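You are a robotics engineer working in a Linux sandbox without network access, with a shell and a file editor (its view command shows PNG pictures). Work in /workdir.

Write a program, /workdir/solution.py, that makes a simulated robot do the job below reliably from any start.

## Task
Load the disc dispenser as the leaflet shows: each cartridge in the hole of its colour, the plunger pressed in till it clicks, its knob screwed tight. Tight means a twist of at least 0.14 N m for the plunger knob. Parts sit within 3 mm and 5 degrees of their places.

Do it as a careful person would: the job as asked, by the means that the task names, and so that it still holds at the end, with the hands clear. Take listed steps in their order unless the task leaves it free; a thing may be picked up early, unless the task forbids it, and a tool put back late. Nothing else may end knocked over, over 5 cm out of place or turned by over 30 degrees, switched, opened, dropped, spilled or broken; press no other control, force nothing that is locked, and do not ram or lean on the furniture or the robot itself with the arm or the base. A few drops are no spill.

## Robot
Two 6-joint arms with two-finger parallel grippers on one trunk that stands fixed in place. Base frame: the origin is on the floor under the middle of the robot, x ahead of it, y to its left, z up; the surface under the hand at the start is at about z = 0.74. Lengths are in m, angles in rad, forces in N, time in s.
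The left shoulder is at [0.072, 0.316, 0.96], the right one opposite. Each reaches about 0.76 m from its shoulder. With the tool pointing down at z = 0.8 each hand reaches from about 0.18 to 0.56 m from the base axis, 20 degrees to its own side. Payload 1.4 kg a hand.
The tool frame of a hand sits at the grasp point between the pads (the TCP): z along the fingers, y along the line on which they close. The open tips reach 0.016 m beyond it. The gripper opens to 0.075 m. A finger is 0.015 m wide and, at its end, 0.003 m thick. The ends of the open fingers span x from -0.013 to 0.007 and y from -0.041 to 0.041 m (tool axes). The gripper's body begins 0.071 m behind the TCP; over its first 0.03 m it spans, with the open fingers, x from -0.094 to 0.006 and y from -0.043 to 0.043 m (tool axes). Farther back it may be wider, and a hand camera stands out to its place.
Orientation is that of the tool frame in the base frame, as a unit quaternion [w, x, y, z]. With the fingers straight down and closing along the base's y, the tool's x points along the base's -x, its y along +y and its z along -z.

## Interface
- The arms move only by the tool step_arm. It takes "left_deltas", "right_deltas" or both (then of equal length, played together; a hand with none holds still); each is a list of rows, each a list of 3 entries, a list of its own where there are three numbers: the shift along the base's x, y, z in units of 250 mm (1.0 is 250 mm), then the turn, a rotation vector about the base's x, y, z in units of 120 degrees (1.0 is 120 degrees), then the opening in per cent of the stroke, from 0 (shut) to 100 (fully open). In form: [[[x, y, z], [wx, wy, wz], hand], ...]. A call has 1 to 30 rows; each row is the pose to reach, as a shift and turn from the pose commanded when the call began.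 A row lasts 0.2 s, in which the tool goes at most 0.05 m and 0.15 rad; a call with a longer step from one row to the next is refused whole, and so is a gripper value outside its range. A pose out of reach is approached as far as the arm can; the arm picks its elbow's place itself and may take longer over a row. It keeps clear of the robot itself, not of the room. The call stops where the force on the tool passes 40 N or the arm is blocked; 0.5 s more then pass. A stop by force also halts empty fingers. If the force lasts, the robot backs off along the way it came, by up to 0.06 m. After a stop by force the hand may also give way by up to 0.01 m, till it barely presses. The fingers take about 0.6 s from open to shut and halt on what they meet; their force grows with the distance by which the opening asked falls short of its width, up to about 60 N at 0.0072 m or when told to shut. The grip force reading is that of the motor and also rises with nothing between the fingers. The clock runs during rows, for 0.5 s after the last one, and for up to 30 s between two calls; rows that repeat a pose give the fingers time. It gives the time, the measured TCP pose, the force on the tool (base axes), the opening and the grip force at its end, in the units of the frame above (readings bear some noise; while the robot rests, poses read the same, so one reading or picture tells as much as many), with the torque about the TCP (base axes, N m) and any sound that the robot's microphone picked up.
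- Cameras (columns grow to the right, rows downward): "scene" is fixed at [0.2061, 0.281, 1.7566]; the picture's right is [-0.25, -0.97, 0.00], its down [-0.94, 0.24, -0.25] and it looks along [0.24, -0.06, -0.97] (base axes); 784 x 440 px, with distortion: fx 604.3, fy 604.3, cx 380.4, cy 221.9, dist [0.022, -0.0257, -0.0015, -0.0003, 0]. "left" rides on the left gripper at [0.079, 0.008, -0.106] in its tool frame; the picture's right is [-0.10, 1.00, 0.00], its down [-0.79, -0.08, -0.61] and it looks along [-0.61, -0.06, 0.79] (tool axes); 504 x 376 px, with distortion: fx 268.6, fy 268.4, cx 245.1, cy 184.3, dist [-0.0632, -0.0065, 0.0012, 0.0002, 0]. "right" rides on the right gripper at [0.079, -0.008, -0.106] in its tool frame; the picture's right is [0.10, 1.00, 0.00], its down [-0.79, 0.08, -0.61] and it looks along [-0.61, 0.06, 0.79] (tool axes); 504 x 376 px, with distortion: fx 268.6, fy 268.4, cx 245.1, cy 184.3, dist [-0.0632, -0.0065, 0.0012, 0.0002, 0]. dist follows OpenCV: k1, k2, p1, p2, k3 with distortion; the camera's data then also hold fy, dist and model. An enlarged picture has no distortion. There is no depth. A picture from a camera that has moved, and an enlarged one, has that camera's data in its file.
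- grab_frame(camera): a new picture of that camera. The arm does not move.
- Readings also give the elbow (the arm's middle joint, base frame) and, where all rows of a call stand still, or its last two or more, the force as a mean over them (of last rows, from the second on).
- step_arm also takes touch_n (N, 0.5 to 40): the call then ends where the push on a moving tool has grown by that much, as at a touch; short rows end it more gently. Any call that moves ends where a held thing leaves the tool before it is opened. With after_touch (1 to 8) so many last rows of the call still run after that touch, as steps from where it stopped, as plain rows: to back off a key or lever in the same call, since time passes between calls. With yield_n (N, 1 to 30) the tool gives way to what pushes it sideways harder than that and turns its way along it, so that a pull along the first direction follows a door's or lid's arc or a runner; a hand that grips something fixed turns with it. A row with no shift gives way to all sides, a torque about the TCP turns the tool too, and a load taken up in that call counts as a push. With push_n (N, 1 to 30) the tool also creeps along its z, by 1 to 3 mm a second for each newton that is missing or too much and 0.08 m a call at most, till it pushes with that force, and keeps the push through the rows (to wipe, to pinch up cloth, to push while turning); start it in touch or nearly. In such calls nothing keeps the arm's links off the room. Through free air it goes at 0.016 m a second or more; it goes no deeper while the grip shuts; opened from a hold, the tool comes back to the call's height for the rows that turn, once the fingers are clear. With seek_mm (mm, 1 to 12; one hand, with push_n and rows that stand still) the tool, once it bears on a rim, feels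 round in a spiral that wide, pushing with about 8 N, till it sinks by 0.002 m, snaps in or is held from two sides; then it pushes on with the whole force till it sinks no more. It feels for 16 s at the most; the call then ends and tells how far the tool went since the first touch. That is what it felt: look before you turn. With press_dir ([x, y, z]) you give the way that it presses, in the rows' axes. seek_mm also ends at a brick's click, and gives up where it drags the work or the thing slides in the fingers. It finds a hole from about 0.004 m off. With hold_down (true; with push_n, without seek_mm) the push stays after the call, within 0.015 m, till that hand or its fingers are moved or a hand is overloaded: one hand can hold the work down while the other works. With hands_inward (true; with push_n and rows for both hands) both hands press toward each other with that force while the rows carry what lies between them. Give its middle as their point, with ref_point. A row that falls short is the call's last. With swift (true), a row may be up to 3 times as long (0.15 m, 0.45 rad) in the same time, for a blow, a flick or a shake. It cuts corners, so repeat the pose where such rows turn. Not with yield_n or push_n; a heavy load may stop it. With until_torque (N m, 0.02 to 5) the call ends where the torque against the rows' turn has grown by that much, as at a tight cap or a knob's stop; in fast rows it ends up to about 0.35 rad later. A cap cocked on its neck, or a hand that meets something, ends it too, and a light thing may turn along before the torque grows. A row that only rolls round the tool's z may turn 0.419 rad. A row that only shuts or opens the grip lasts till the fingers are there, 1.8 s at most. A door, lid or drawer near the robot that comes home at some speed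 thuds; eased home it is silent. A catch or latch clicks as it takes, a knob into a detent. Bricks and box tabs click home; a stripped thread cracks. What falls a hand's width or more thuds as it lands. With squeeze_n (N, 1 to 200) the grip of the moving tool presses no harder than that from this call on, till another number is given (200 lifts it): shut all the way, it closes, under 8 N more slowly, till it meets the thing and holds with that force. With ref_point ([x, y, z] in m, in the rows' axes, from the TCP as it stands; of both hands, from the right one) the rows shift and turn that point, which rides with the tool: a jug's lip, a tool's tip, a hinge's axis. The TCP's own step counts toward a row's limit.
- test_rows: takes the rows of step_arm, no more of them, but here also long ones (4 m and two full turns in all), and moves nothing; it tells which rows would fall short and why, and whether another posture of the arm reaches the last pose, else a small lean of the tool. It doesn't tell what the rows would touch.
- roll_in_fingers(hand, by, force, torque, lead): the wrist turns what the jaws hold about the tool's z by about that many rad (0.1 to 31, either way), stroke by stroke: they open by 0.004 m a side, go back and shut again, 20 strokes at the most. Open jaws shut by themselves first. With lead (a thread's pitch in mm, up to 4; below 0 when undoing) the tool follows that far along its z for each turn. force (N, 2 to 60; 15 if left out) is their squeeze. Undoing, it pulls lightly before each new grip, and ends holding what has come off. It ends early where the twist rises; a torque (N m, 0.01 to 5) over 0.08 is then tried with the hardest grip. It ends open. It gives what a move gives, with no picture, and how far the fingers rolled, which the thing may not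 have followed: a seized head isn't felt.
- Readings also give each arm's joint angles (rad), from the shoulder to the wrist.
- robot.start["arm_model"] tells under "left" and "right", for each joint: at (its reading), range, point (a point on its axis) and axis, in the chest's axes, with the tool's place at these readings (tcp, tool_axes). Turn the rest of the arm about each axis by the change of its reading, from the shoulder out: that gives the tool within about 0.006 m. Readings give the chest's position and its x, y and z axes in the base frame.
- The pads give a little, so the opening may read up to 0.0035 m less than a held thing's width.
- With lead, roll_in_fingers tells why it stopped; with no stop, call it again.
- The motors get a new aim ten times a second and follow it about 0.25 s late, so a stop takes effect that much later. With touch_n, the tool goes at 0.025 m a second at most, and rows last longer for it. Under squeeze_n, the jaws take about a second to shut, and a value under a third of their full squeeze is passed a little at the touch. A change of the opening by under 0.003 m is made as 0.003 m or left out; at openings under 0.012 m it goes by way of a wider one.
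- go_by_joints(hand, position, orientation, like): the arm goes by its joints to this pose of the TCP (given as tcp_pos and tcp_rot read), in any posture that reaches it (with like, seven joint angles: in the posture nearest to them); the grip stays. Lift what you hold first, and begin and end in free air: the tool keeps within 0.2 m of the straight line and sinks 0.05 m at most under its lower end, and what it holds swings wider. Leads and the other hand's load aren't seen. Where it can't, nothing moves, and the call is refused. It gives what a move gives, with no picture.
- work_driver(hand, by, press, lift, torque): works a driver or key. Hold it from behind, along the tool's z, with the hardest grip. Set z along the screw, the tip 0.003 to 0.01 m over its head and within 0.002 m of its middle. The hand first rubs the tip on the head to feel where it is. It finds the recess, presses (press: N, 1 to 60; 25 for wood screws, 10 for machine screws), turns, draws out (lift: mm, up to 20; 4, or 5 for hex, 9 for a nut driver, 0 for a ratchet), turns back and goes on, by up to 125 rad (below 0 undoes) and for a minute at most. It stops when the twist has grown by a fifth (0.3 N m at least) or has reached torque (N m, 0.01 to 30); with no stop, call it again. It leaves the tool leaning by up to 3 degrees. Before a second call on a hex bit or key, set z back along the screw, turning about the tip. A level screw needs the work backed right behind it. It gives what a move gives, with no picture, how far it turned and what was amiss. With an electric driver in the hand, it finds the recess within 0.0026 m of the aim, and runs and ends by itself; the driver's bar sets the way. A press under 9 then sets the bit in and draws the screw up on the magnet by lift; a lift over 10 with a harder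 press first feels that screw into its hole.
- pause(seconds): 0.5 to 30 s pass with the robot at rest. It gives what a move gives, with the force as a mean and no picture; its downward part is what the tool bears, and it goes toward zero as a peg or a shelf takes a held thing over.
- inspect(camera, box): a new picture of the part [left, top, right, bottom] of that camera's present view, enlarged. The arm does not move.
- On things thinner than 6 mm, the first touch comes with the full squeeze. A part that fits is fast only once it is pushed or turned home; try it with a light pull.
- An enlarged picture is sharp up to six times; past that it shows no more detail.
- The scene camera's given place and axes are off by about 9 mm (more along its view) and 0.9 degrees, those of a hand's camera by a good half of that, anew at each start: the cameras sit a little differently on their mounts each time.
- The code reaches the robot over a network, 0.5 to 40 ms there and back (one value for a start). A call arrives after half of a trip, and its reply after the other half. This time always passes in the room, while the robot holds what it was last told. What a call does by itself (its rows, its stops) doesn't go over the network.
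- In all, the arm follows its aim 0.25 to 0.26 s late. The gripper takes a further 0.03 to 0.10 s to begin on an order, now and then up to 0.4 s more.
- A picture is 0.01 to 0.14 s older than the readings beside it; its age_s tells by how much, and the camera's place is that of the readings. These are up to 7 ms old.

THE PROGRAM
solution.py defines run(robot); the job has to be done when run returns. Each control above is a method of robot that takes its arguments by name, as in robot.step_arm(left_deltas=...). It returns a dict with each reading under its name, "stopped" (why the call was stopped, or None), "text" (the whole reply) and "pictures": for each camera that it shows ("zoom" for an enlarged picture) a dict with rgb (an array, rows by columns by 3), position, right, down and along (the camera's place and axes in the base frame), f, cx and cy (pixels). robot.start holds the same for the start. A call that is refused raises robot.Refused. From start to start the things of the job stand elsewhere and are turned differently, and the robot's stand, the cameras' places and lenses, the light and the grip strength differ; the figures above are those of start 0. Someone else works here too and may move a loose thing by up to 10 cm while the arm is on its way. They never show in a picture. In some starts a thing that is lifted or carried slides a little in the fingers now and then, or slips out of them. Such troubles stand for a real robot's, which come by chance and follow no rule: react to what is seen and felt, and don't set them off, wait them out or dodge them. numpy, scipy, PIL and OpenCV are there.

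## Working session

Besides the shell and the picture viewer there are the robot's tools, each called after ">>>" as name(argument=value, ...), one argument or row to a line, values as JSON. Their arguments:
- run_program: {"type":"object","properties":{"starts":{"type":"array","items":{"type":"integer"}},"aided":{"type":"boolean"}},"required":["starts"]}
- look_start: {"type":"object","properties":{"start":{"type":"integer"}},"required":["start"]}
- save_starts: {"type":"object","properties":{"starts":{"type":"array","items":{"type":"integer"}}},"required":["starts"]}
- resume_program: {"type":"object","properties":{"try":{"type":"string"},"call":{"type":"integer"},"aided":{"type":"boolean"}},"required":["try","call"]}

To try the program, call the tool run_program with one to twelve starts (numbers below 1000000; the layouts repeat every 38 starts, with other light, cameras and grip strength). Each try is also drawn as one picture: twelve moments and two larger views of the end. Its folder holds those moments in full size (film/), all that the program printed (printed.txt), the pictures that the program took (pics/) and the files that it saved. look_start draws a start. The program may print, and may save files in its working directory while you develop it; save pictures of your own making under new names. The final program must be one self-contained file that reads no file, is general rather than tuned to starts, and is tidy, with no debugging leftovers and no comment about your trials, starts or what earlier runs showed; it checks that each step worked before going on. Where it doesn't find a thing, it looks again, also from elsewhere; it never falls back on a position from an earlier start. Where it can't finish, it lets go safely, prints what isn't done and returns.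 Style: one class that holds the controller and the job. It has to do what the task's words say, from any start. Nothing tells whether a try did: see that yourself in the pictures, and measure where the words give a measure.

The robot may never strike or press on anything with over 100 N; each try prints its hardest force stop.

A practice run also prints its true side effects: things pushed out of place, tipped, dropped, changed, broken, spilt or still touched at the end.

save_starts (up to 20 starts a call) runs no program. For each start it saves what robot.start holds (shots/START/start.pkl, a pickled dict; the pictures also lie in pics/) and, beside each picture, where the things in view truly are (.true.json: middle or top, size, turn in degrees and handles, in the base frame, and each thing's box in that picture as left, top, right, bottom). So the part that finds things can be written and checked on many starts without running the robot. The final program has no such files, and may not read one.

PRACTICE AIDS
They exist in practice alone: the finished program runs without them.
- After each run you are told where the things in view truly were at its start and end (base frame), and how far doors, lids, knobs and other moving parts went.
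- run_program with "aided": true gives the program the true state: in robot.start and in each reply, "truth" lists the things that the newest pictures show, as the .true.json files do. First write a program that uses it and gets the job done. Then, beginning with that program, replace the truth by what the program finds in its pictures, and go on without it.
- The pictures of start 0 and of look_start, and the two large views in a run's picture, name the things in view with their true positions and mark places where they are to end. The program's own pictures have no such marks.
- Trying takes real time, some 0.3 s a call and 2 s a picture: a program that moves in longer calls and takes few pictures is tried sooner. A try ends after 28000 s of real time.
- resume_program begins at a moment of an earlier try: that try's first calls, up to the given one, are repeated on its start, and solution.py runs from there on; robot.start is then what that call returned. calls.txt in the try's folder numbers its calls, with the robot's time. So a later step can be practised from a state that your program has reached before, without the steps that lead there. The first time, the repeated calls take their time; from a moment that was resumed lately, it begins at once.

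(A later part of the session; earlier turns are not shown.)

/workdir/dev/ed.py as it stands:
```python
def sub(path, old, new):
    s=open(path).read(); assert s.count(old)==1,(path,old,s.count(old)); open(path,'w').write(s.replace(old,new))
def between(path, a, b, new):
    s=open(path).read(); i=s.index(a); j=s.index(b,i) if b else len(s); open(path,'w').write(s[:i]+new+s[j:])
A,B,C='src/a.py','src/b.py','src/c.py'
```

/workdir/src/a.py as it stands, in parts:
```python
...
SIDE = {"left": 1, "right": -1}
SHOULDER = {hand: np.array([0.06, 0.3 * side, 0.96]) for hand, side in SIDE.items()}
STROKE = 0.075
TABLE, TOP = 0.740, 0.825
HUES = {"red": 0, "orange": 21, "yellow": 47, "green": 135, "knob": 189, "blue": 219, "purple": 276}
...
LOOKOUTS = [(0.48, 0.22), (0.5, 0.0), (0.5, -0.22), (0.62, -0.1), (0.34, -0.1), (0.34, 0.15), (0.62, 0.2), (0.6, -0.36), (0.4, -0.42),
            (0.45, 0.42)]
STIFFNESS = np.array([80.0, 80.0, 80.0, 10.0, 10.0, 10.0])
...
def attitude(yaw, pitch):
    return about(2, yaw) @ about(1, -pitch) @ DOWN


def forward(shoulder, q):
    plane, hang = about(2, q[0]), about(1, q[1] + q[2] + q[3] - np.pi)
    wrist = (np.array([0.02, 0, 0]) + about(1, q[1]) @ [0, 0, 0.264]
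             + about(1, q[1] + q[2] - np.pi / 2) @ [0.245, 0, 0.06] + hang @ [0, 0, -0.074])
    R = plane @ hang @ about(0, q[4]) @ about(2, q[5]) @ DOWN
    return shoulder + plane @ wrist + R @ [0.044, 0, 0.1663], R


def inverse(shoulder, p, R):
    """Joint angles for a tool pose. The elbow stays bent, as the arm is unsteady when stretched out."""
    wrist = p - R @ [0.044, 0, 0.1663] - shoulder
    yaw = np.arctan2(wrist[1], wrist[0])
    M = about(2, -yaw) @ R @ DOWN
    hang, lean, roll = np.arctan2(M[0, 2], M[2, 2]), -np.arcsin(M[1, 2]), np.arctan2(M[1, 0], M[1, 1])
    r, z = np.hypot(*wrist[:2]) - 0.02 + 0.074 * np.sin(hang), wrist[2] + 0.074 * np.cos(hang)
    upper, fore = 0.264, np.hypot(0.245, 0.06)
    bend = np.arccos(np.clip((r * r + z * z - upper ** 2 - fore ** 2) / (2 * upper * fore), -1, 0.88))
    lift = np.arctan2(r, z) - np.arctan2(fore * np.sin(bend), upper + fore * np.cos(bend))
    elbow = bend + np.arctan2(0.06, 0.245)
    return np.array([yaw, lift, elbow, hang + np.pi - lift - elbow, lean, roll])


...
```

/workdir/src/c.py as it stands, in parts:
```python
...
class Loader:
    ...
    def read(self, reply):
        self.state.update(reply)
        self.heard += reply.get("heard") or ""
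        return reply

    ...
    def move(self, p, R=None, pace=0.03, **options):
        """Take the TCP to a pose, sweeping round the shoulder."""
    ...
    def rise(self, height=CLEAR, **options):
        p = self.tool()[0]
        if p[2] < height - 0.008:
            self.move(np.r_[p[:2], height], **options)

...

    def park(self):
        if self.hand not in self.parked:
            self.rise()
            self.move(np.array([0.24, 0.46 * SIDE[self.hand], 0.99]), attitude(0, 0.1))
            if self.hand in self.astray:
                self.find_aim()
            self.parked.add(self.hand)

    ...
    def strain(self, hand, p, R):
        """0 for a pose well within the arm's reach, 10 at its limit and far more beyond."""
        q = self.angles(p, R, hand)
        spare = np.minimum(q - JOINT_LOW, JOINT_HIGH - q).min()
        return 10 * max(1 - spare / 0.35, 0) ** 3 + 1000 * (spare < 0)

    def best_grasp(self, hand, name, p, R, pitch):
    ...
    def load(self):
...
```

View /workdir/runs/024_start28/film.png

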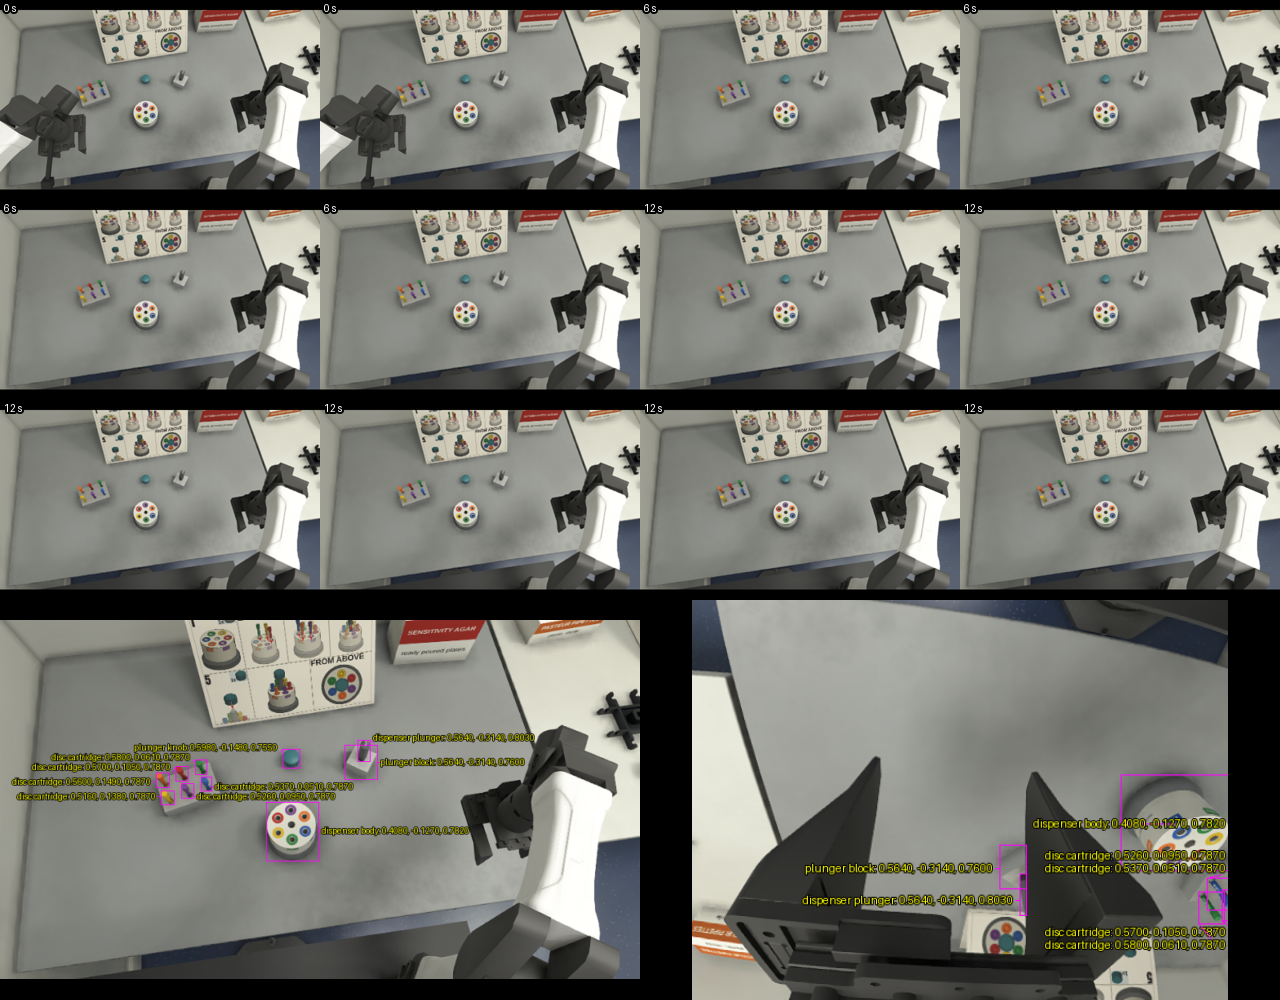

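```bash
cd /workdir && grep -c "leant" runs/02[2-4]_*/texts.txt | grep -v ":0"; grep -h "leant" runs/0*/texts.txt | sort | uniq -c; cat runs/02[34]_*/texts.txt | grep -v "^left_\|^right_\|^chest\|^clock\|^##\|joints allow" | sed 's/[0-9.-]\+/N/g' | sort | uniq -c | sort -rn | head -20
python3 - <<'E'
import cv2, numpy as np, json, pickle
ims=[]
for s in range(0,20):
    im=cv2.imread(f'shots/{s}/pics/000_scene.png'); im=cv2.resize(im,(490,275)); cv2.putText(im,str(s),(5,20),0,.7,(0,0,255),2); ims.append(im)
cv2.imwrite('v/a.png',np.vstack([np.hstack(ims[i:i+4]) for i in range(0,20,4)]))
for s in range(38):
    d=pickle.load(open(f'shots/{s}/start.pkl','rb')); print(s,d['left_tcp_pos'],d['right_tcp_pos'],np.round(d['pictures']['scene']['position'],2))
E
```

```text
runs/024_start26/texts.txt:2
runs/024_start28/texts.txt:3
      1 the left forearm leant on something, up to 11 N
      1 the left forearm leant on something, up to 12 N
      1 the left forearm leant on something, up to 17 N
      1 the left forearm leant on something, up to 27 N
      1 the left forearm leant on something, up to 28 N
   1457 stops so far: N
    237 stops so far: N, the hardest at N N
     23 heard: snap
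      9 stopped in row N (right hand): the arm was blocked; the commanded pose is now the measured one
      7 stopped in row N (left hand): the arm was blocked; the commanded pose is now the measured one
      5 the left forearm leant on something, up to N N
      2 stopped in row N (left hand): the arm was blocked (forearm on something outside); the commanded pose is now the measured one
      1 stopped in row N (right hand): the force on the tool passed its limit at N N (the readings are from after the stop); the commanded pose is now the measured one
0 [0.1916, 0.5266, 0.9881] [0.2693, -0.0041, 0.9912] [0.21 0.28 1.76]
1 [0.2572, 0.4696, 0.9877] [0.2674, -0.4547, 0.9882] [ 0.21 -0.22  1.83]
2 [0.2379, 0.4898, 0.9863] [0.312, -0.1111, 0.9904] [ 0.11 -0.05  1.79]
3 [0.2332, 0.4947, 0.9867] [0.2624, -0.0652, 0.9898] [ 0.19 -0.08  1.75]
4 [0.2455, 0.4783, 0.9832] [0.2749, -0.4435, 0.9867] [0.09 0.08 2.17]
5 [0.3382, 0.2626, 0.9899] [0.2592, -0.0876, 1.014] [ 0.33 -0.61  1.41]
6 [0.2465, 0.4838, 0.9872] [0.3082, -0.1223, 0.9907] [0.28 0.14 1.76]
7 [0.2312, 0.4994, 0.9874] [0.2576, -0.0851, 0.9899] [ 0.2  -0.08  1.79]
8 [0.2975, 0.1472, 1.0136] [0.3107, -0.1203, 0.9902] [ 0.29 -0.17  1.69]
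9 [0.2097, 0.5153, 0.987] [0.2704, -0.0225, 0.9928] [0.25 0.41 1.72]
10 [0.3054, 0.1319, 0.9902] [0.3052, -0.1307, 0.9899] [ 0.23 -0.13  1.74]
11 [0.3134, 0.2416, 0.9914] [0.2669, -0.0535, 1.0165] [0.27 0.01 1.7 ]
12 [0.2257, 0.5001, 0.9872] [0.263, -0.0765, 0.9906] [0.21 0.32 1.81]
13 [0.3017, 0.1419, 0.9897] [0.3146, -0.1093, 0.9898] [-0.16 -1.05  1.17]
14 [0.3196, 0.0957, 0.9908] [0.2566, -0.0873, 0.9905] [ 0.27 -0.32  1.68]
15 [0.214, 0.509, 1.0254] [0.2667, -0.0568, 0.9921] [0.22 0.02 1.79]
16 [0.1983, 0.5224, 0.9896] [0.2693, -0.0003, 0.9907] [0.24 0.27 1.79]
17 [0.2657, 0.4625, 0.9865] [0.2943, -0.1533, 0.9893] [0.1  0.46 1.66]
18 [0.1985, 0.5215, 0.9874] [0.3027, -0.3876, 0.9867] [0.12 0.02 1.84]
19 [0.2429, 0.4897, 0.9871] [0.2645, -0.0695, 0.9898] [0.21 0.15 1.83]
20 [0.298, 0.3974, 0.9909] [0.2882, -0.2691, 1.0268] [0.02 0.39 1.68]
21 [0.3183, 0.2341, 0.9895] [0.265, -0.0612, 1.012] [ 0.29 -0.16  1.72]
22 [0.239, 0.1299, 1.0322] [0.3133, -0.1137, 0.9903] [ 0.23 -0.16  1.71]
23 [0.304, 0.1367, 0.9897] [0.3016, -0.1389, 0.9901] [ 0.29 -0.2   1.69]
24 [0.2339, 0.4937, 0.9863] [0.3139, -0.1081, 0.9902] [0.24 0.12 1.83]
25 [0.2915, 0.1587, 0.99] [0.2681, -0.0454, 0.9919] [-0.83 -1.09  2.17]
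26 [0.287, 0.1695, 1.0145] [0.312, -0.1168, 0.99] [0.22 0.   1.68]
27 [0.2962, 0.1505, 0.9906] [0.2922, -0.158, 0.9904] [ 0.15 -0.18  1.74]
28 [0.2474, 0.1117, 1.0281] [0.2556, -0.4708, 0.9872] [ 0.14 -0.13  1.69]
29 [0.3515, 0.2372, 0.9905] [0.259, -0.0815, 0.99] [ 0.26 -0.17  1.68]
30 [0.2254, 0.5033, 0.9878] [0.2683, -0.0255, 0.9913] [ 0.3  -0.54  1.57]
31 [0.3477, 0.2551, 0.9903] [0.2683, -0.0503, 0.99] [ 0.28 -0.07  1.73]
32 [0.2874, 0.1676, 0.9901] [0.2627, -0.0759, 0.9898] [ 0.15 -0.13  1.73]
33 [0.2433, 0.486, 0.9866] [0.2612, -0.0742, 0.9902] [ 0.24 -0.22  1.77]
34 [0.3214, 0.2324, 1.0196] [0.2852, -0.4255, 1.0081] [0.01 0.02 1.47]
35 [0.2993, 0.1445, 0.99] [0.3133, -0.1083, 0.9902] [ 0.28 -0.18  1.7 ]
36 [0.3234, 0.2274, 1.0287] [0.2556, -0.0926, 1.0111] [0.14 0.05 1.71]
37 [0.243, 0.487, 1.0216] [0.2798, -0.4376, 0.9874] [ 0.17 -0.14  1.84]
```

View /workdir/v/a.png

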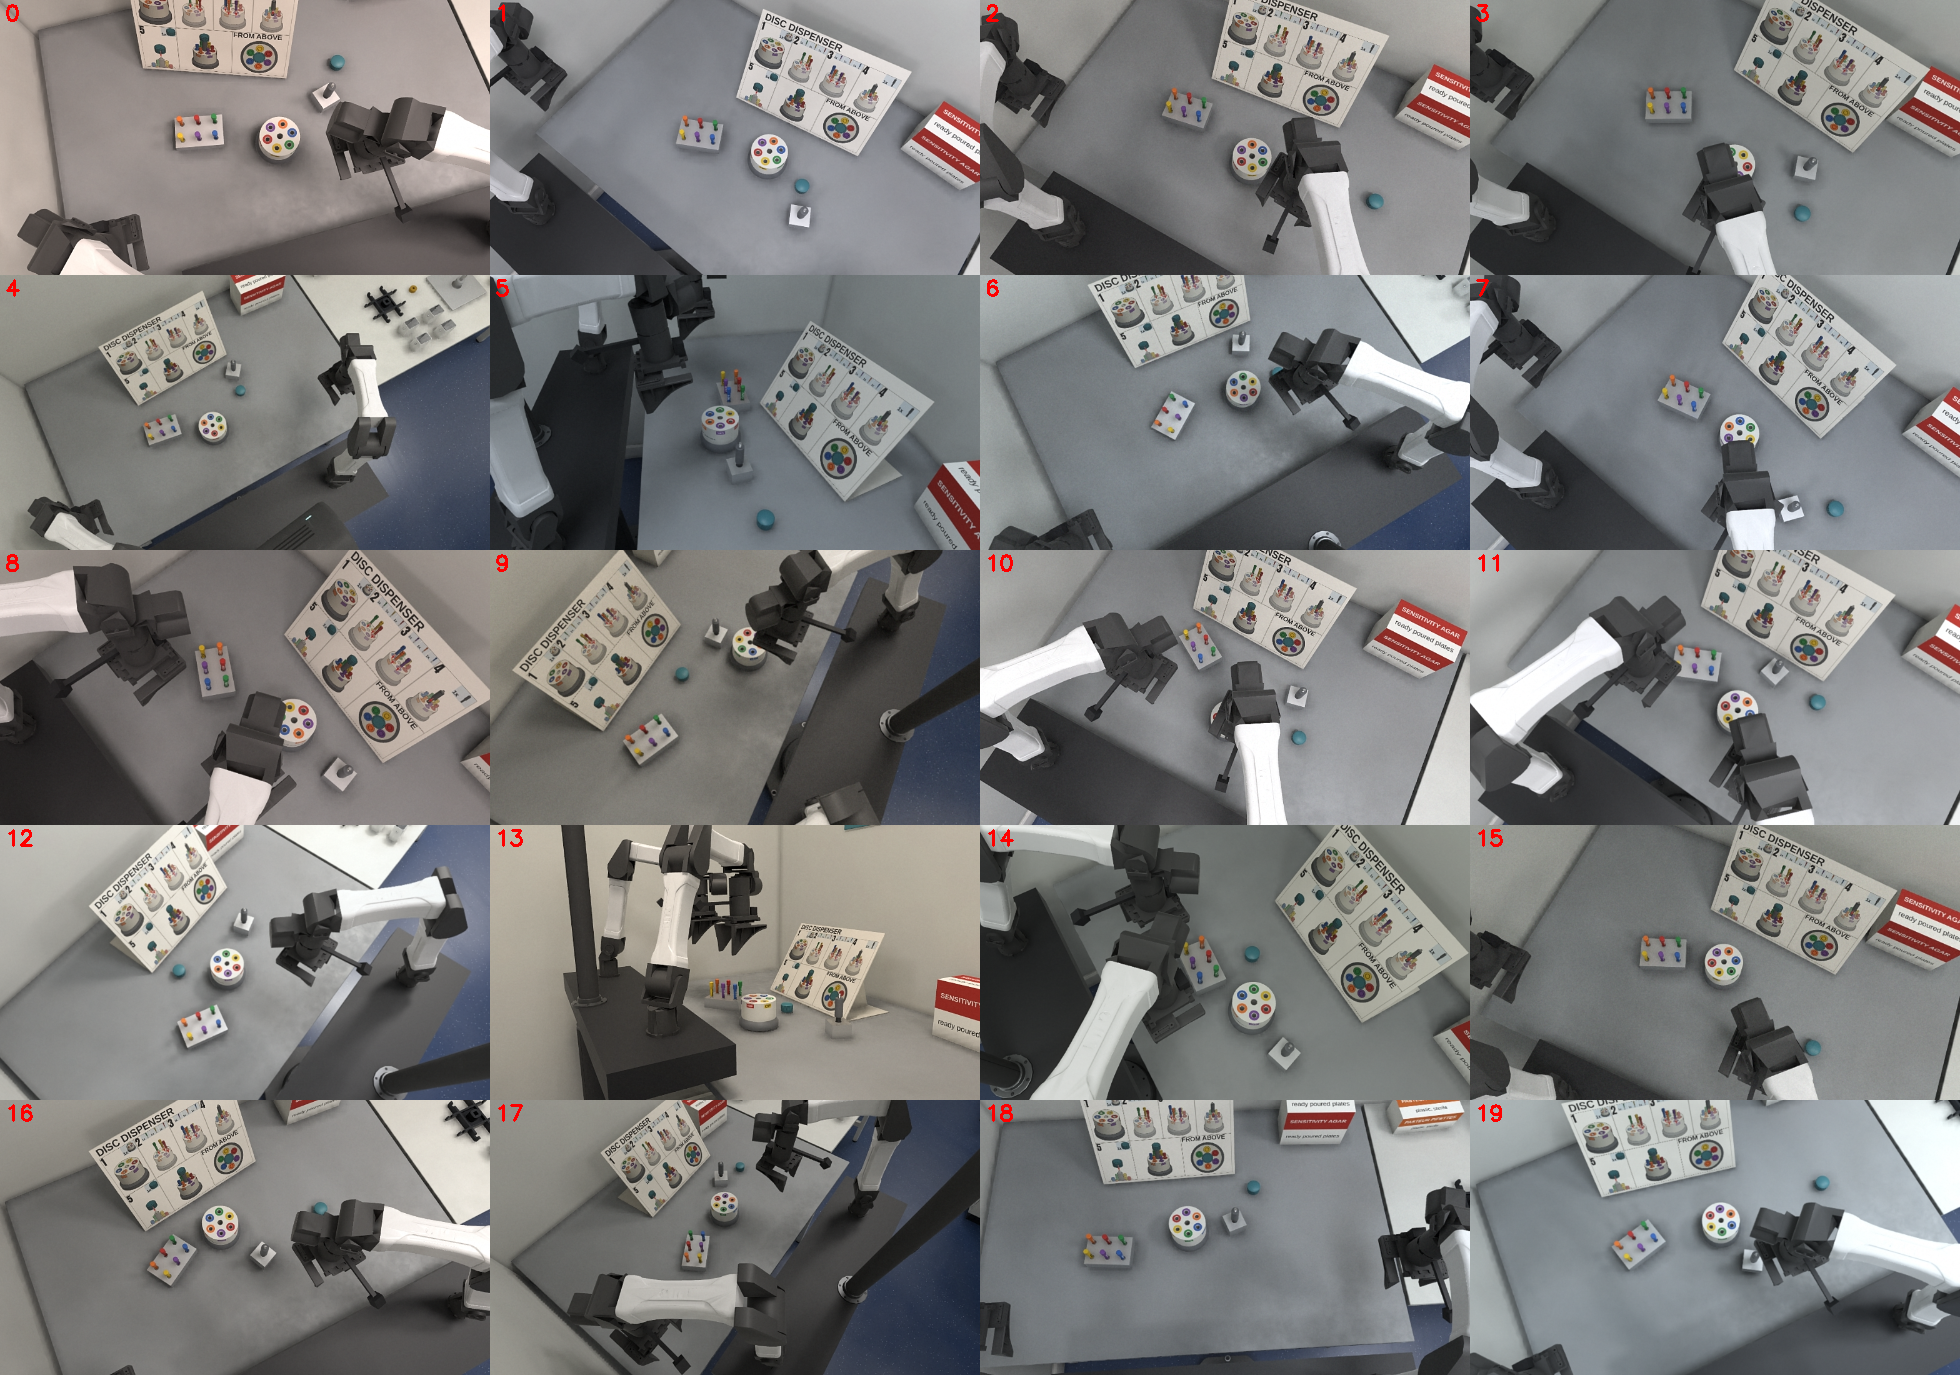

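```bash
cd /workdir && cat > dev/t18.py <<'E'
import cv2, numpy as np, pickle, sys
ims=[]
for s in eval(sys.argv[1]):
    raw=pickle.load(open(f'shots/{s}/start.pkl','rb'))['pictures']['scene']
    R=np.array([raw['right'],raw['down'],raw['along']]).T; p=np.array(raw['position'])
    xs=np.arange(1.1,0.05,-0.003); ys=np.arange(0.95,-0.25,-0.003)
    P=np.stack(np.broadcast_arrays(xs[:,None],ys[None],0.74),-1)
    l=(P-p)@R; uv=(l[...,:2]/np.maximum(l[...,2:],1e-3)*raw['f']+[raw['cx'],raw['cy']]).astype(np.float32)
    im=cv2.remap(np.ascontiguousarray(raw['rgb'][...,::-1]),uv,None,cv2.INTER_LINEAR)
    m=np.median(im[im>0]); im=np.clip((im.astype(float)-m)*2+128,0,255).astype(np.uint8)
    for y in (0.3,0.4,0.5,0.6): cv2.line(im,(int((0.95-y)/.003),0),(int((0.95-y)/.003),400),(0,0,255) if y==0.5 else (255,200,0),1)
    for x in (0.3,0.5,0.7): cv2.line(im,(0,int((1.1-x)/.003)),(500,int((1.1-x)/.003)),(255,200,0),1)
    cv2.putText(im,str(s),(5,20),0,.7,(0,0,255),2); ims.append(im)
while len(ims)%5: ims.append(ims[0]*0)
cv2.imwrite('v/a.png',np.vstack([np.hstack(ims[i:i+5]) for i in range(0,len(ims),5)]))
E
python3 dev/t18.py "[5,8,10,11,13,14,17,20,21,22,23,25,26,27,28,29,31,32,34,35]"; grep -n -B22 "leant" runs/024_start26/texts.txt | grep "##\|left_tcp_pos\|leant"
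```

```text
45-## 3 step_arm {'left_deltas': 6}
47-left_tcp_pos: [0.229, 0.4593, 0.9968]
66:the left forearm leant on something, up to 12 N
69-## 4 step_arm {'left_deltas': 6}
71-left_tcp_pos: [0.2457, 0.4512, 0.9884]
90:the left forearm leant on something, up to 11 N
```

View /workdir/v/a.png

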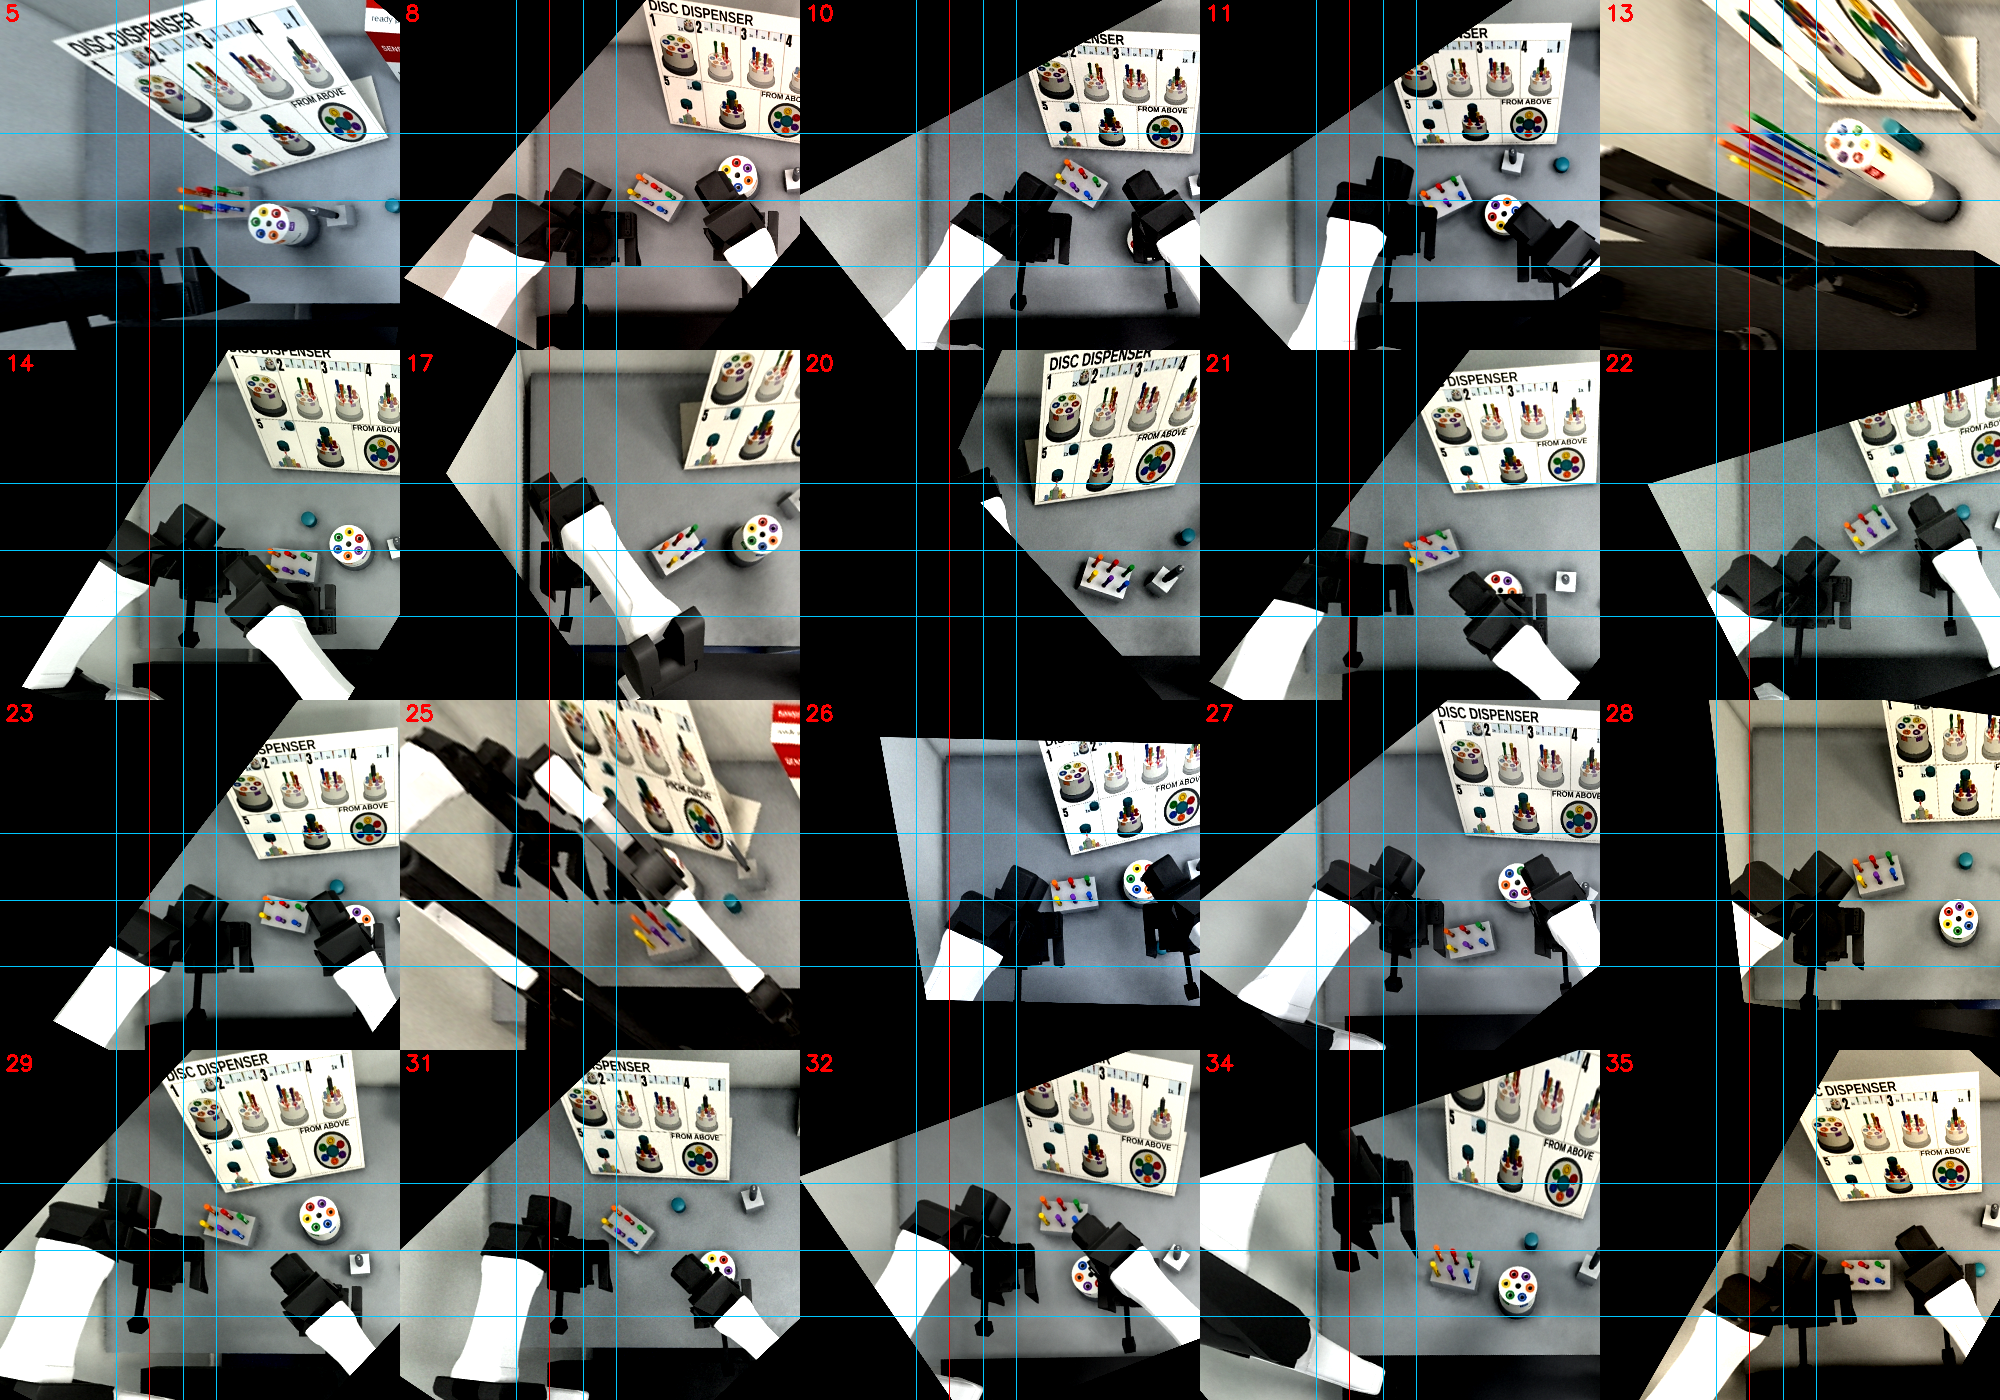

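```bash
cd /workdir && python3 - <<'E'
exec(open('dev/ed.py').read())
sub(C,'''    def park(self):
        if self.hand not in self.parked:
            self.rise()
            self.move(np.array([0.24, 0.46 * SIDE[self.hand], 0.99]), attitude(0, 0.1))
''','''    def leftmost(self):
        """How far to the left a hand may go, as the bench ends at a wall there."""
        return max(self.poses["body"][0][1] + 0.33, 0.35) if "body" in self.poses else 0.35

    def park(self):
        if self.hand not in self.parked:
            self.rise()
            y = min(0.46 * SIDE[self.hand], self.leftmost())
            self.move(np.array([0.285 if abs(y) < 0.42 else 0.25, y, 0.99]), attitude(0, 0.1))
''')
sub(C,'''        return 10 * max(1 - spare / 0.35, 0) ** 3 + 1000 * (spare < 0)
''','''        outside = max(p[1], (p - R @ WRIST)[1]) - self.leftmost()
        return 10 * max(1 - spare / 0.35, 0) ** 3 + 1000 * (spare < 0) + 100 * max(outside, 0)
''')
sub(A,'wrist + R @ [0.044, 0, 0.1663], R','wrist + R @ WRIST, R')
sub(A,'p - R @ [0.044, 0, 0.1663] - shoulder','p - R @ WRIST - shoulder')
sub(A,'STROKE = 0.075\n','WRIST = np.array([0.044, 0.0, 0.1663])\nSTROKE = 0.075\n')
sub(A,'(0.45, 0.42)]','(0.45, 0.34)]')
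E
cat runs/024_start15/say.txt | cut -c1-200 | head -120; grep -h "stroke " runs/024_*/say.txt | sed 's/np.float64//g' | grep -v "^ *[0-9]* *stroke 9 \[[^(]*\]" | cut -c1-240
```

```text
   7   aim off by left [ 2.  3. -2.  4. -2. -3.] [[-24. -48.  44. -40. -37. -40.]]
  17   aim off by right [ 1. -2.  6. -4.  3.  2.] [[-25. -50.  46. -40. -39. -38.]]
  38 cal left 5 [-0.   0.   0.4  3.7  1.  -1.2] [16.9 -3.7 -2.5] res 1.3 0.66 body [0.5461 0.0986 0.8242]
  60 cal right 5 [0.  0.3 0.1 0.8 0.7 0. ] [ 3.7 -2.   0.4] res 1.6 0.61 body [0.5435 0.1046 0.8266]
  64     wide #22
  78     wide #166
  91     wide #331
 107     wide #464
 107 green plan 0.1 left 30
 119   gripped 0 [-0.  -1.4 -0.6] 0.0127
 124   lifted top [-5.5 -0.3 -2.7] lean [0.3 0.2] #480
 128   over top [-5.8 -0.3 -2.4] lean [-0.1 -0.1] #482
 133     trim 0 [-0.4 -0.6 -8.1] [ 1.6 -1.6  0.6] top [-5.8 -0.3 -2.4] lean [-0.3  0.1] #486
 135     trim 1 [-3.4  0.8 -9.1] [-1.4 -0.1 -0.4] top [-5.8 -0.3 -2.4] lean [-0.9  0.3] #488
 136     trim 2 [-1.9  1.3 -8.7] [ 0.   0.4 -0. ] top [-5.8 -0.3 -2.4] lean [-0.5  0.5] #490
 138   dived 0.3 8.0 [ 0.3 -0.2 10. ] top [-5.7 -0.4 -2.4] lean [ 0.8 -0.3] #493
 140   sunk 23.3 top [-5.7 -0.3 -2.3] lean [0.1 0.1] #496
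 143   sunk 0.0 top [-5.7 -0.4 -2.4] lean [-0.2  0.1] #499
 147   placed -0.2
 147 yellow plan 0.0 left 25
 160   gripped 0 [-0.6 -1.8 -0.4] 0.0127
 165   lifted top [-4.9 -0.2 -3.1] lean [-0.6  0.3] #507
 170   over top [-4.9 -0.3 -3. ] lean [0.1 0. ] #509
 174     trim 0 [ 1.   0.7 -6.3] [ 2.7 -0.1  0.5] top [-4.9 -0.3 -3.1] lean [-0.  -0.1] #513
 176     trim 1 [-3.3  0.4 -7. ] [-1.6 -0.3 -0.3] top [-4.8 -0.3 -3. ] lean [-0.9 -0.1] #515
 177     trim 2 [-2.2  0.4 -6.8] [-0.5 -0.4 -0.1] top [-4.8 -0.3 -3. ] lean [-0.6 -0. ] #517
 179   dived 0.3 8.0 [ 0.3 -0.4  6.6] top [-4.8 -0.3 -3.1] lean [ 0.7 -0.6] #519
 182   sunk 22.7 top [-4.8 -0.2 -3.1] lean [-0.  -0.1] #522
 184   sunk 0.1 top [-4.8 -0.3 -3. ] lean [ 0.  -0.1] #526
 188   placed -0.2
 188 red plan 0.0 left 25
 201   gripped 0 [ 0.3 -1.2 -0.6] 0.0127
 206   lifted top [-5.5 -0.3 -2.6] lean [-0.4  0. ] #537
 211   over top [-5.6 -0.3 -2.5] lean [ 0.2 -0.1] #540
 215     trim 0 [-0.1 -0.6 -7.5] [ 2.  -1.3  0.5] top [-5.6 -0.3 -2.5] lean [-0.2 -0.1] #546
 217     trim 1 [-0.7  0.2 -7.7] [ 1.3 -0.5  0.3] top [-5.6 -0.3 -2.5] lean [-0.3  0.2] #549
 218     trim 2 [-2.4  0.9 -8.1] [-0.4  0.1 -0.1] top [-5.6 -0.3 -2.5] lean [-0.7  0.2] #552
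 220   dived 0.3 8.0 [ 0.6 -0.2  7.2] top [-5.6 -0.3 -2.5] lean [ 1.  -0.3] #555
 223   sunk 22.9 top [-5.5 -0.3 -2.5] lean [-0.1 -0. ] #558
 225   sunk -0.0 top [-5.5 -0.3 -2.5] lean [-0.  -0.1] #561
 229   placed -0.3
 229 purple plan 0.1 left 30
 242   gripped 0 [-0.2 -1.5 -1. ] 0.0127
 247   lifted top [-5.4 -0.4 -2.3] lean [-0.6  0.2] #572
 252   over top [-5.5 -0.4 -2. ] lean [ 0.1 -0.4] #575
 256     trim 0 [-0.9 -1.3 -6.3] [ 0.7 -1.9  0.3] top [-5.5 -0.4 -2. ] lean [-0.1 -0.1] #579
 258     trim 1 [-3.2  0.5 -7. ] [-1.6 -0.1 -0.4] top [-5.5 -0.3 -2. ] lean [-0.6  0.2] #582
 260     trim 2 [-1.7  0.7 -6.8] [-0.1  0.2 -0. ] top [-5.5 -0.4 -2.1] lean [-0.   0.3] #584
 261   dived 0.3 8.0 [0.6 0.  4.8] top [-5.5 -0.4 -2. ] lean [ 0.9 -0.2] #587
 264   sunk 26.3 top [-5.5 -0.3 -2. ] lean [0. 0.] #590
 266   sunk 0.1 top [-5.5 -0.3 -2. ] lean [-0.2  0.1] #593
 270   placed -0.1
 270 orange plan 0.8 left 35
 284   gripped 0 [-0.5 -1.5  0.8] 0.0127
 289   lifted top [-6.6 -0.4 -3.5] lean [-0.4  0.1] #607
 294   over top [-6.6 -0.2 -3.4] lean [-0.3  0.2] #610
 299     trim 0 [-0.2 -0.5 -7.3] [ 1.6 -1.1  0.7] top [-6.6 -0.2 -3.4] lean [-0.   0.1] #616
 301     trim 1 [-2.3  0.7 -8. ] [-0.5  0.  -0.2] top [-6.6 -0.3 -3.4] lean [-0.5  0.3] #619
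 302   dived 0.3 8.0 [ 0.5 -0.1  8.3] top [-6.5 -0.3 -3.4] lean [ 1.  -0.2] #622
 305   sunk 24.9 top [-6.5 -0.3 -3.4] lean [0. 0.] #625
 308   sunk -0.1 top [-6.5 -0.3 -3.4] lean [-0.3  0.3] #628
 311   placed -0.0
 311 blue plan 0.3 left 35
 326   gripped 1 [ 0.3 -0.1  0.5] 0.013
 331   lifted top [-7.  -0.4 -2.6] lean [-0.9 -0.2] #637
 336   over top [-7.  -0.5 -2.6] lean [-0.3  0.1] #639
 340     trim 0 [-0.  -1.9 -5.1] [ 1.3 -2.4  0.9] top [-7.  -0.4 -2.6] lean [-0.   0.1] #643
 342     trim 1 [-1.8 -0.2 -5.9] [-0.5 -0.8  0. ] top [-7.  -0.4 -2.6] lean [-0.5  0.6] #645
 344   dived 0.3 8.0 [-0.1 -0.2  3.4] top [-7.  -0.4 -2.6] lean [0.7 0.3] #647
 345   dived 0.3 12.0 [ 0.1 -0.1 10.4] top [-6.9 -0.4 -2.6] lean [0.9 0.2] #650
 348   sunk 24.2 top [-6.9 -0.4 -2.6] lean [-0.   0.4] #653
 350   sunk -0.2 top [-6.9 -0.5 -2.6] lean [-0.5  0.6] #656
 354   placed -0.1
 354 plunger plan 0.2 left 30
 359 plunger plan 0.2 left 30
 369   gripped 0 [ 0.2 -1.2  1.4] 0.0205
 373   lifted top [-13.4  -0.1 -16.6] lean [-0.5  1.6] #668
 379   over top [-13.5  -0.1 -16.6] lean [0.1 0.2] #670
 383     trim 0 [ 1.2 -1.7 -4.1] [ 2.3 -2.1  0.7] top [-13.5  -0.2 -16.6] lean [ 0.4 -0.5] #675
 384     trim 1 [-1.6 -0.5 -4.9] [-0.4 -1.   0. ] top [-13.5  -0.2 -16.6] lean [ 0.  -0.1] #678
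 386     trim 2 [-1.4  0.  -4.9] [-0.2 -0.5 -0. ] top [-13.6  -0.2 -16.6] lean [ 0.1 -0. ] #680
 388   dived 0.3 8.0 [ 0.4 -0.3  7.4] top [-13.6  -0.2 -16.6] lean [ 1.3 -0.5] #683
 390   sunk 24.2 top [-13.6  -0.2 -16.5] lean [ 0.5 -0.3] #686
 393   sunk 9.8 top [-13.6  -0.2 -16.6] lean [-0.2 -0.1] #689
 399     REPLY 443 {'heard': 'snap'}
 401   pressed 18 snap
 406   placed -0.1
 406 knob plan 1.9 left 45
 412 knob plan 2.0 left 45
 425   gripped 0 [-0.4 -0.8  0.6] 0.0384
 431   lifted top [-10.6  -0.3  -5.6] lean [-0.6  0.6] #709
 438   over top [-10.7  -0.3  -5.7] lean [ 0.1 -0. ] #712
 442     trim 0 [-0.4 -1.2 -7.1] [ 0.5 -1.6  0.6] top [-10.6  -0.3  -5.8] lean [ 0.1 -0.4] #718
 444     trim 1 [-0.8 -0.1 -7.5] [ 0.  -0.4  0.1] top [-10.6  -0.3  -5.7] lean [ 0.1 -0.2] #721
 445   dived 0.3 8.0 [0.2 0.  5.4] top [-10.1  -0.2  -5.8] lean [-0.3  0.3] #724
 451   placed 5.5
 451 strokes left 2.1 30.0
 462   gripped 0 [-0.1  1.5  1.1] 0.0387
 462   body [0.5471 0.1028 0.8267] 120.2
 482   stroke 9 [0.08, 0.09, 0.09, 0.1, 0.1, 0.1, 0.11, 0.08, 0.09] call 502
 497   gripped 1 [ 0.  -0.2  1.3] 0.0384
 497   body [0.5467 0.1    0.8273] 119.8
 516   stroke 9 [0.09, 0.08, 0.12, 0.09, 0.06, 0.1, 0.08, 0.14, 0.03] call 520
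 530   gripped 1 [ 0.3  0.8 -1.6] 0.0387
 530   body [0.5464 0.1007 0.8266] 119.9
 553   stroke 9 [0.07, 0.16, (0.1, 0.0), 0.09, 0.1, 0.12, 0.12, 0.09, 0.08, 0.08] call 542
 567   gripped 1 [1.6 0.8 2.2] 0.0387
 567   body [0.5471 0.1022 0.8265] 120.1
 587   stroke 9 [0.09, 0.09, 0.07, 0.11, 0.08, 0.09, 0.12, 0.08, 0.1] call 560
 600   gripped 1 [0.3 0.6 2.8] 0.0391
 600   body [0.5471 0.1021 0.8271] 120.1
 623   stroke 9 [0.1, 0.07, 0.06, 0.03, 0.1, 0.07, 0.17, (0.12, 0.1), 0.11, 0.07] call 582
 636   gripped 0 [-0.2  2.3  0.2] 0.0387
 636   body [0.5465 0.1019 0.8262] 120.0
 655   stroke 9 [0.07, 0.08, 0.08, 0.09, 0.11, 0.08, 0.08, 0.08, 0.09] call 598
 670   gripped 1 [ 0.3  0.3 -1.2] 0.0387
 670   body [0.5466 0.1021 0.8254] 120.0
 690   stroke 9 [0.04, 0.08, 0.09, 0.14, 0.09, 0.1, 0.11, 0.07, 0.09] call 616
 704   gripped 1 [-0.1  0.8 -0.3] 0.0387
 704   body [0.5468 0.101  0.8262] 120.0
 775   stroke 9 [0.07, 0.04, 0.06, 0.04, 0.03, 0.06, 0.06, 0.06, 0.06, 0.05, 0.15, (0.07, -0.1)] call 594
 821   stroke 9 [0.08, 0.11, 0.09, 0.09, 0.05, 0.07, 0.05, 0.12, 0.24, (0.18, 0.0), 0.3, (0.24, 0.1), 0.1, 0.33, (0.26, 13.6)] call 625
 847   stroke 12 [0.24, (0.2, 0.1), 0.62, (0.61, 0.3)] call 644
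 843   stroke 9 [0.19, (0.16, -0.1), 0.22, (0.21, -0.1), 0.23, (0.24, 0.1), 0.29, (0.26, 0.1), 0.26, (0.23, 1.5), 0.54, (0.49, 4.4)] call 648
 553   stroke 9 [0.07, 0.16, (0.1, 0.0), 0.09, 0.1, 0.12, 0.12, 0.09, 0.08, 0.08] call 542
 623   stroke 9 [0.1, 0.07, 0.06, 0.03, 0.1, 0.07, 0.17, (0.12, 0.1), 0.11, 0.07] call 582
 855   stroke 9 [0.05, 0.1, 0.09, 0.11, 0.1, 0.11, 0.15, (0.12, 0.2), 0.06, 0.07] call 702
 899   stroke 9 [0.17, (0.16, 0.2), 0.19, (0.2, 0.1), 0.25, (0.24, 1.0), 0.3, (0.29, 1.5), 0.33, (0.31, 1.4), 0.41, (0.4, 2.4)] call 741
 530   stroke 9 [0.08, 0.06, 0.05, 0.16, (0.11, -0.2), 0.04, 0.09, 0.11, 0.09, 0.09, 0.11, 0.13] call 476
 783   stroke 9 [0.12, 0.1, 0.05, 0.11, 0.08, 0.14, 0.12, 0.15, (0.14, -0.1), 0.07, 0.13, 0.12, 0.12] call 611
 840   stroke 9 [0.06, 0.08, 0.07, 0.09, 0.07, 0.14, 0.11, 0.11, 0.17, (0.16, -0.1), 0.24, (0.22, -0.1), 0.25, (0.24, 0.0), 0.34, (0.3, 0.1), 0.33, (0.32, 0.2), 0.31, (0.27, 0.3)] call 656
 863   stroke 9 [0.32, (0.28, 0.1), 0.45, (0.38, 4.3)] call 673
 563   stroke 9 [0.15, (0.11, -0.1), 0.06, 0.05, 0.08, 0.05, 0.1, 0.1, 0.05, 0.05, 0.05, 0.05] call 489
 869   stroke 9 [0.13, 0.09, 0.06, 0.11, 0.04, 0.1, 0.06, 0.19, (0.16, -0.1), 0.18, (0.19, -0.1), 0.27, (0.26, 0.0), 0.27, (0.26, 0.1), 0.28, (0.26, 0.2), 0.43, (0.39, 2.3)] call 661
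 565   stroke 9 [0.1, 0.15, (0.12, -0.1), 0.12, 0.12, 0.15, (0.1, -0.2), 0.1, 0.11, 0.1, 0.1, 0.1] call 481
 902   stroke 9 [0.04, 0.11, 0.13, 0.08, 0.1, 0.14, 0.24, (0.23, 0.1), 0.32, (0.3, 0.2), 0.26, (0.26, 0.1), 0.42, (0.38, 2.1)] call 656
 921   stroke 9 [0.04, 0.1, 0.15, (0.15, -0.2), 0.23, (0.22, -0.1), 0.23, (0.24, -0.1), 0.25, (0.26, -0.0), 0.29, (0.28, -0.1), 0.37, (0.36, -0.0)] call 703
 878   stroke 9 [0.12, 0.27, (0.28, -0.1), 0.31, (0.3, -0.1), 0.46, (0.44, 0.6)] call 636
 927   stroke 9 [0.08, 0.1, 0.22, (0.21, 0.1), 0.26, (0.26, 0.1), 0.26, (0.23, 0.7), 0.53, (0.5, 1.3)] call 678
 846   stroke 9 [0.08, 0.12, 0.04, 0.09, 0.05, 0.06, 0.1, 0.18, (0.16, 0.1), 0.16, (0.14, 0.2), 0.28, (0.25, 0.2), 0.43, (0.4, 0.3)] call 616
 852   stroke 9 [0.08, 0.25, (0.21, -0.1), 0.27, (0.26, -0.1), 0.25, (0.27, 0.0), 0.29, (0.27, -0.0), 0.46, (0.44, 1.5)] call 639
```

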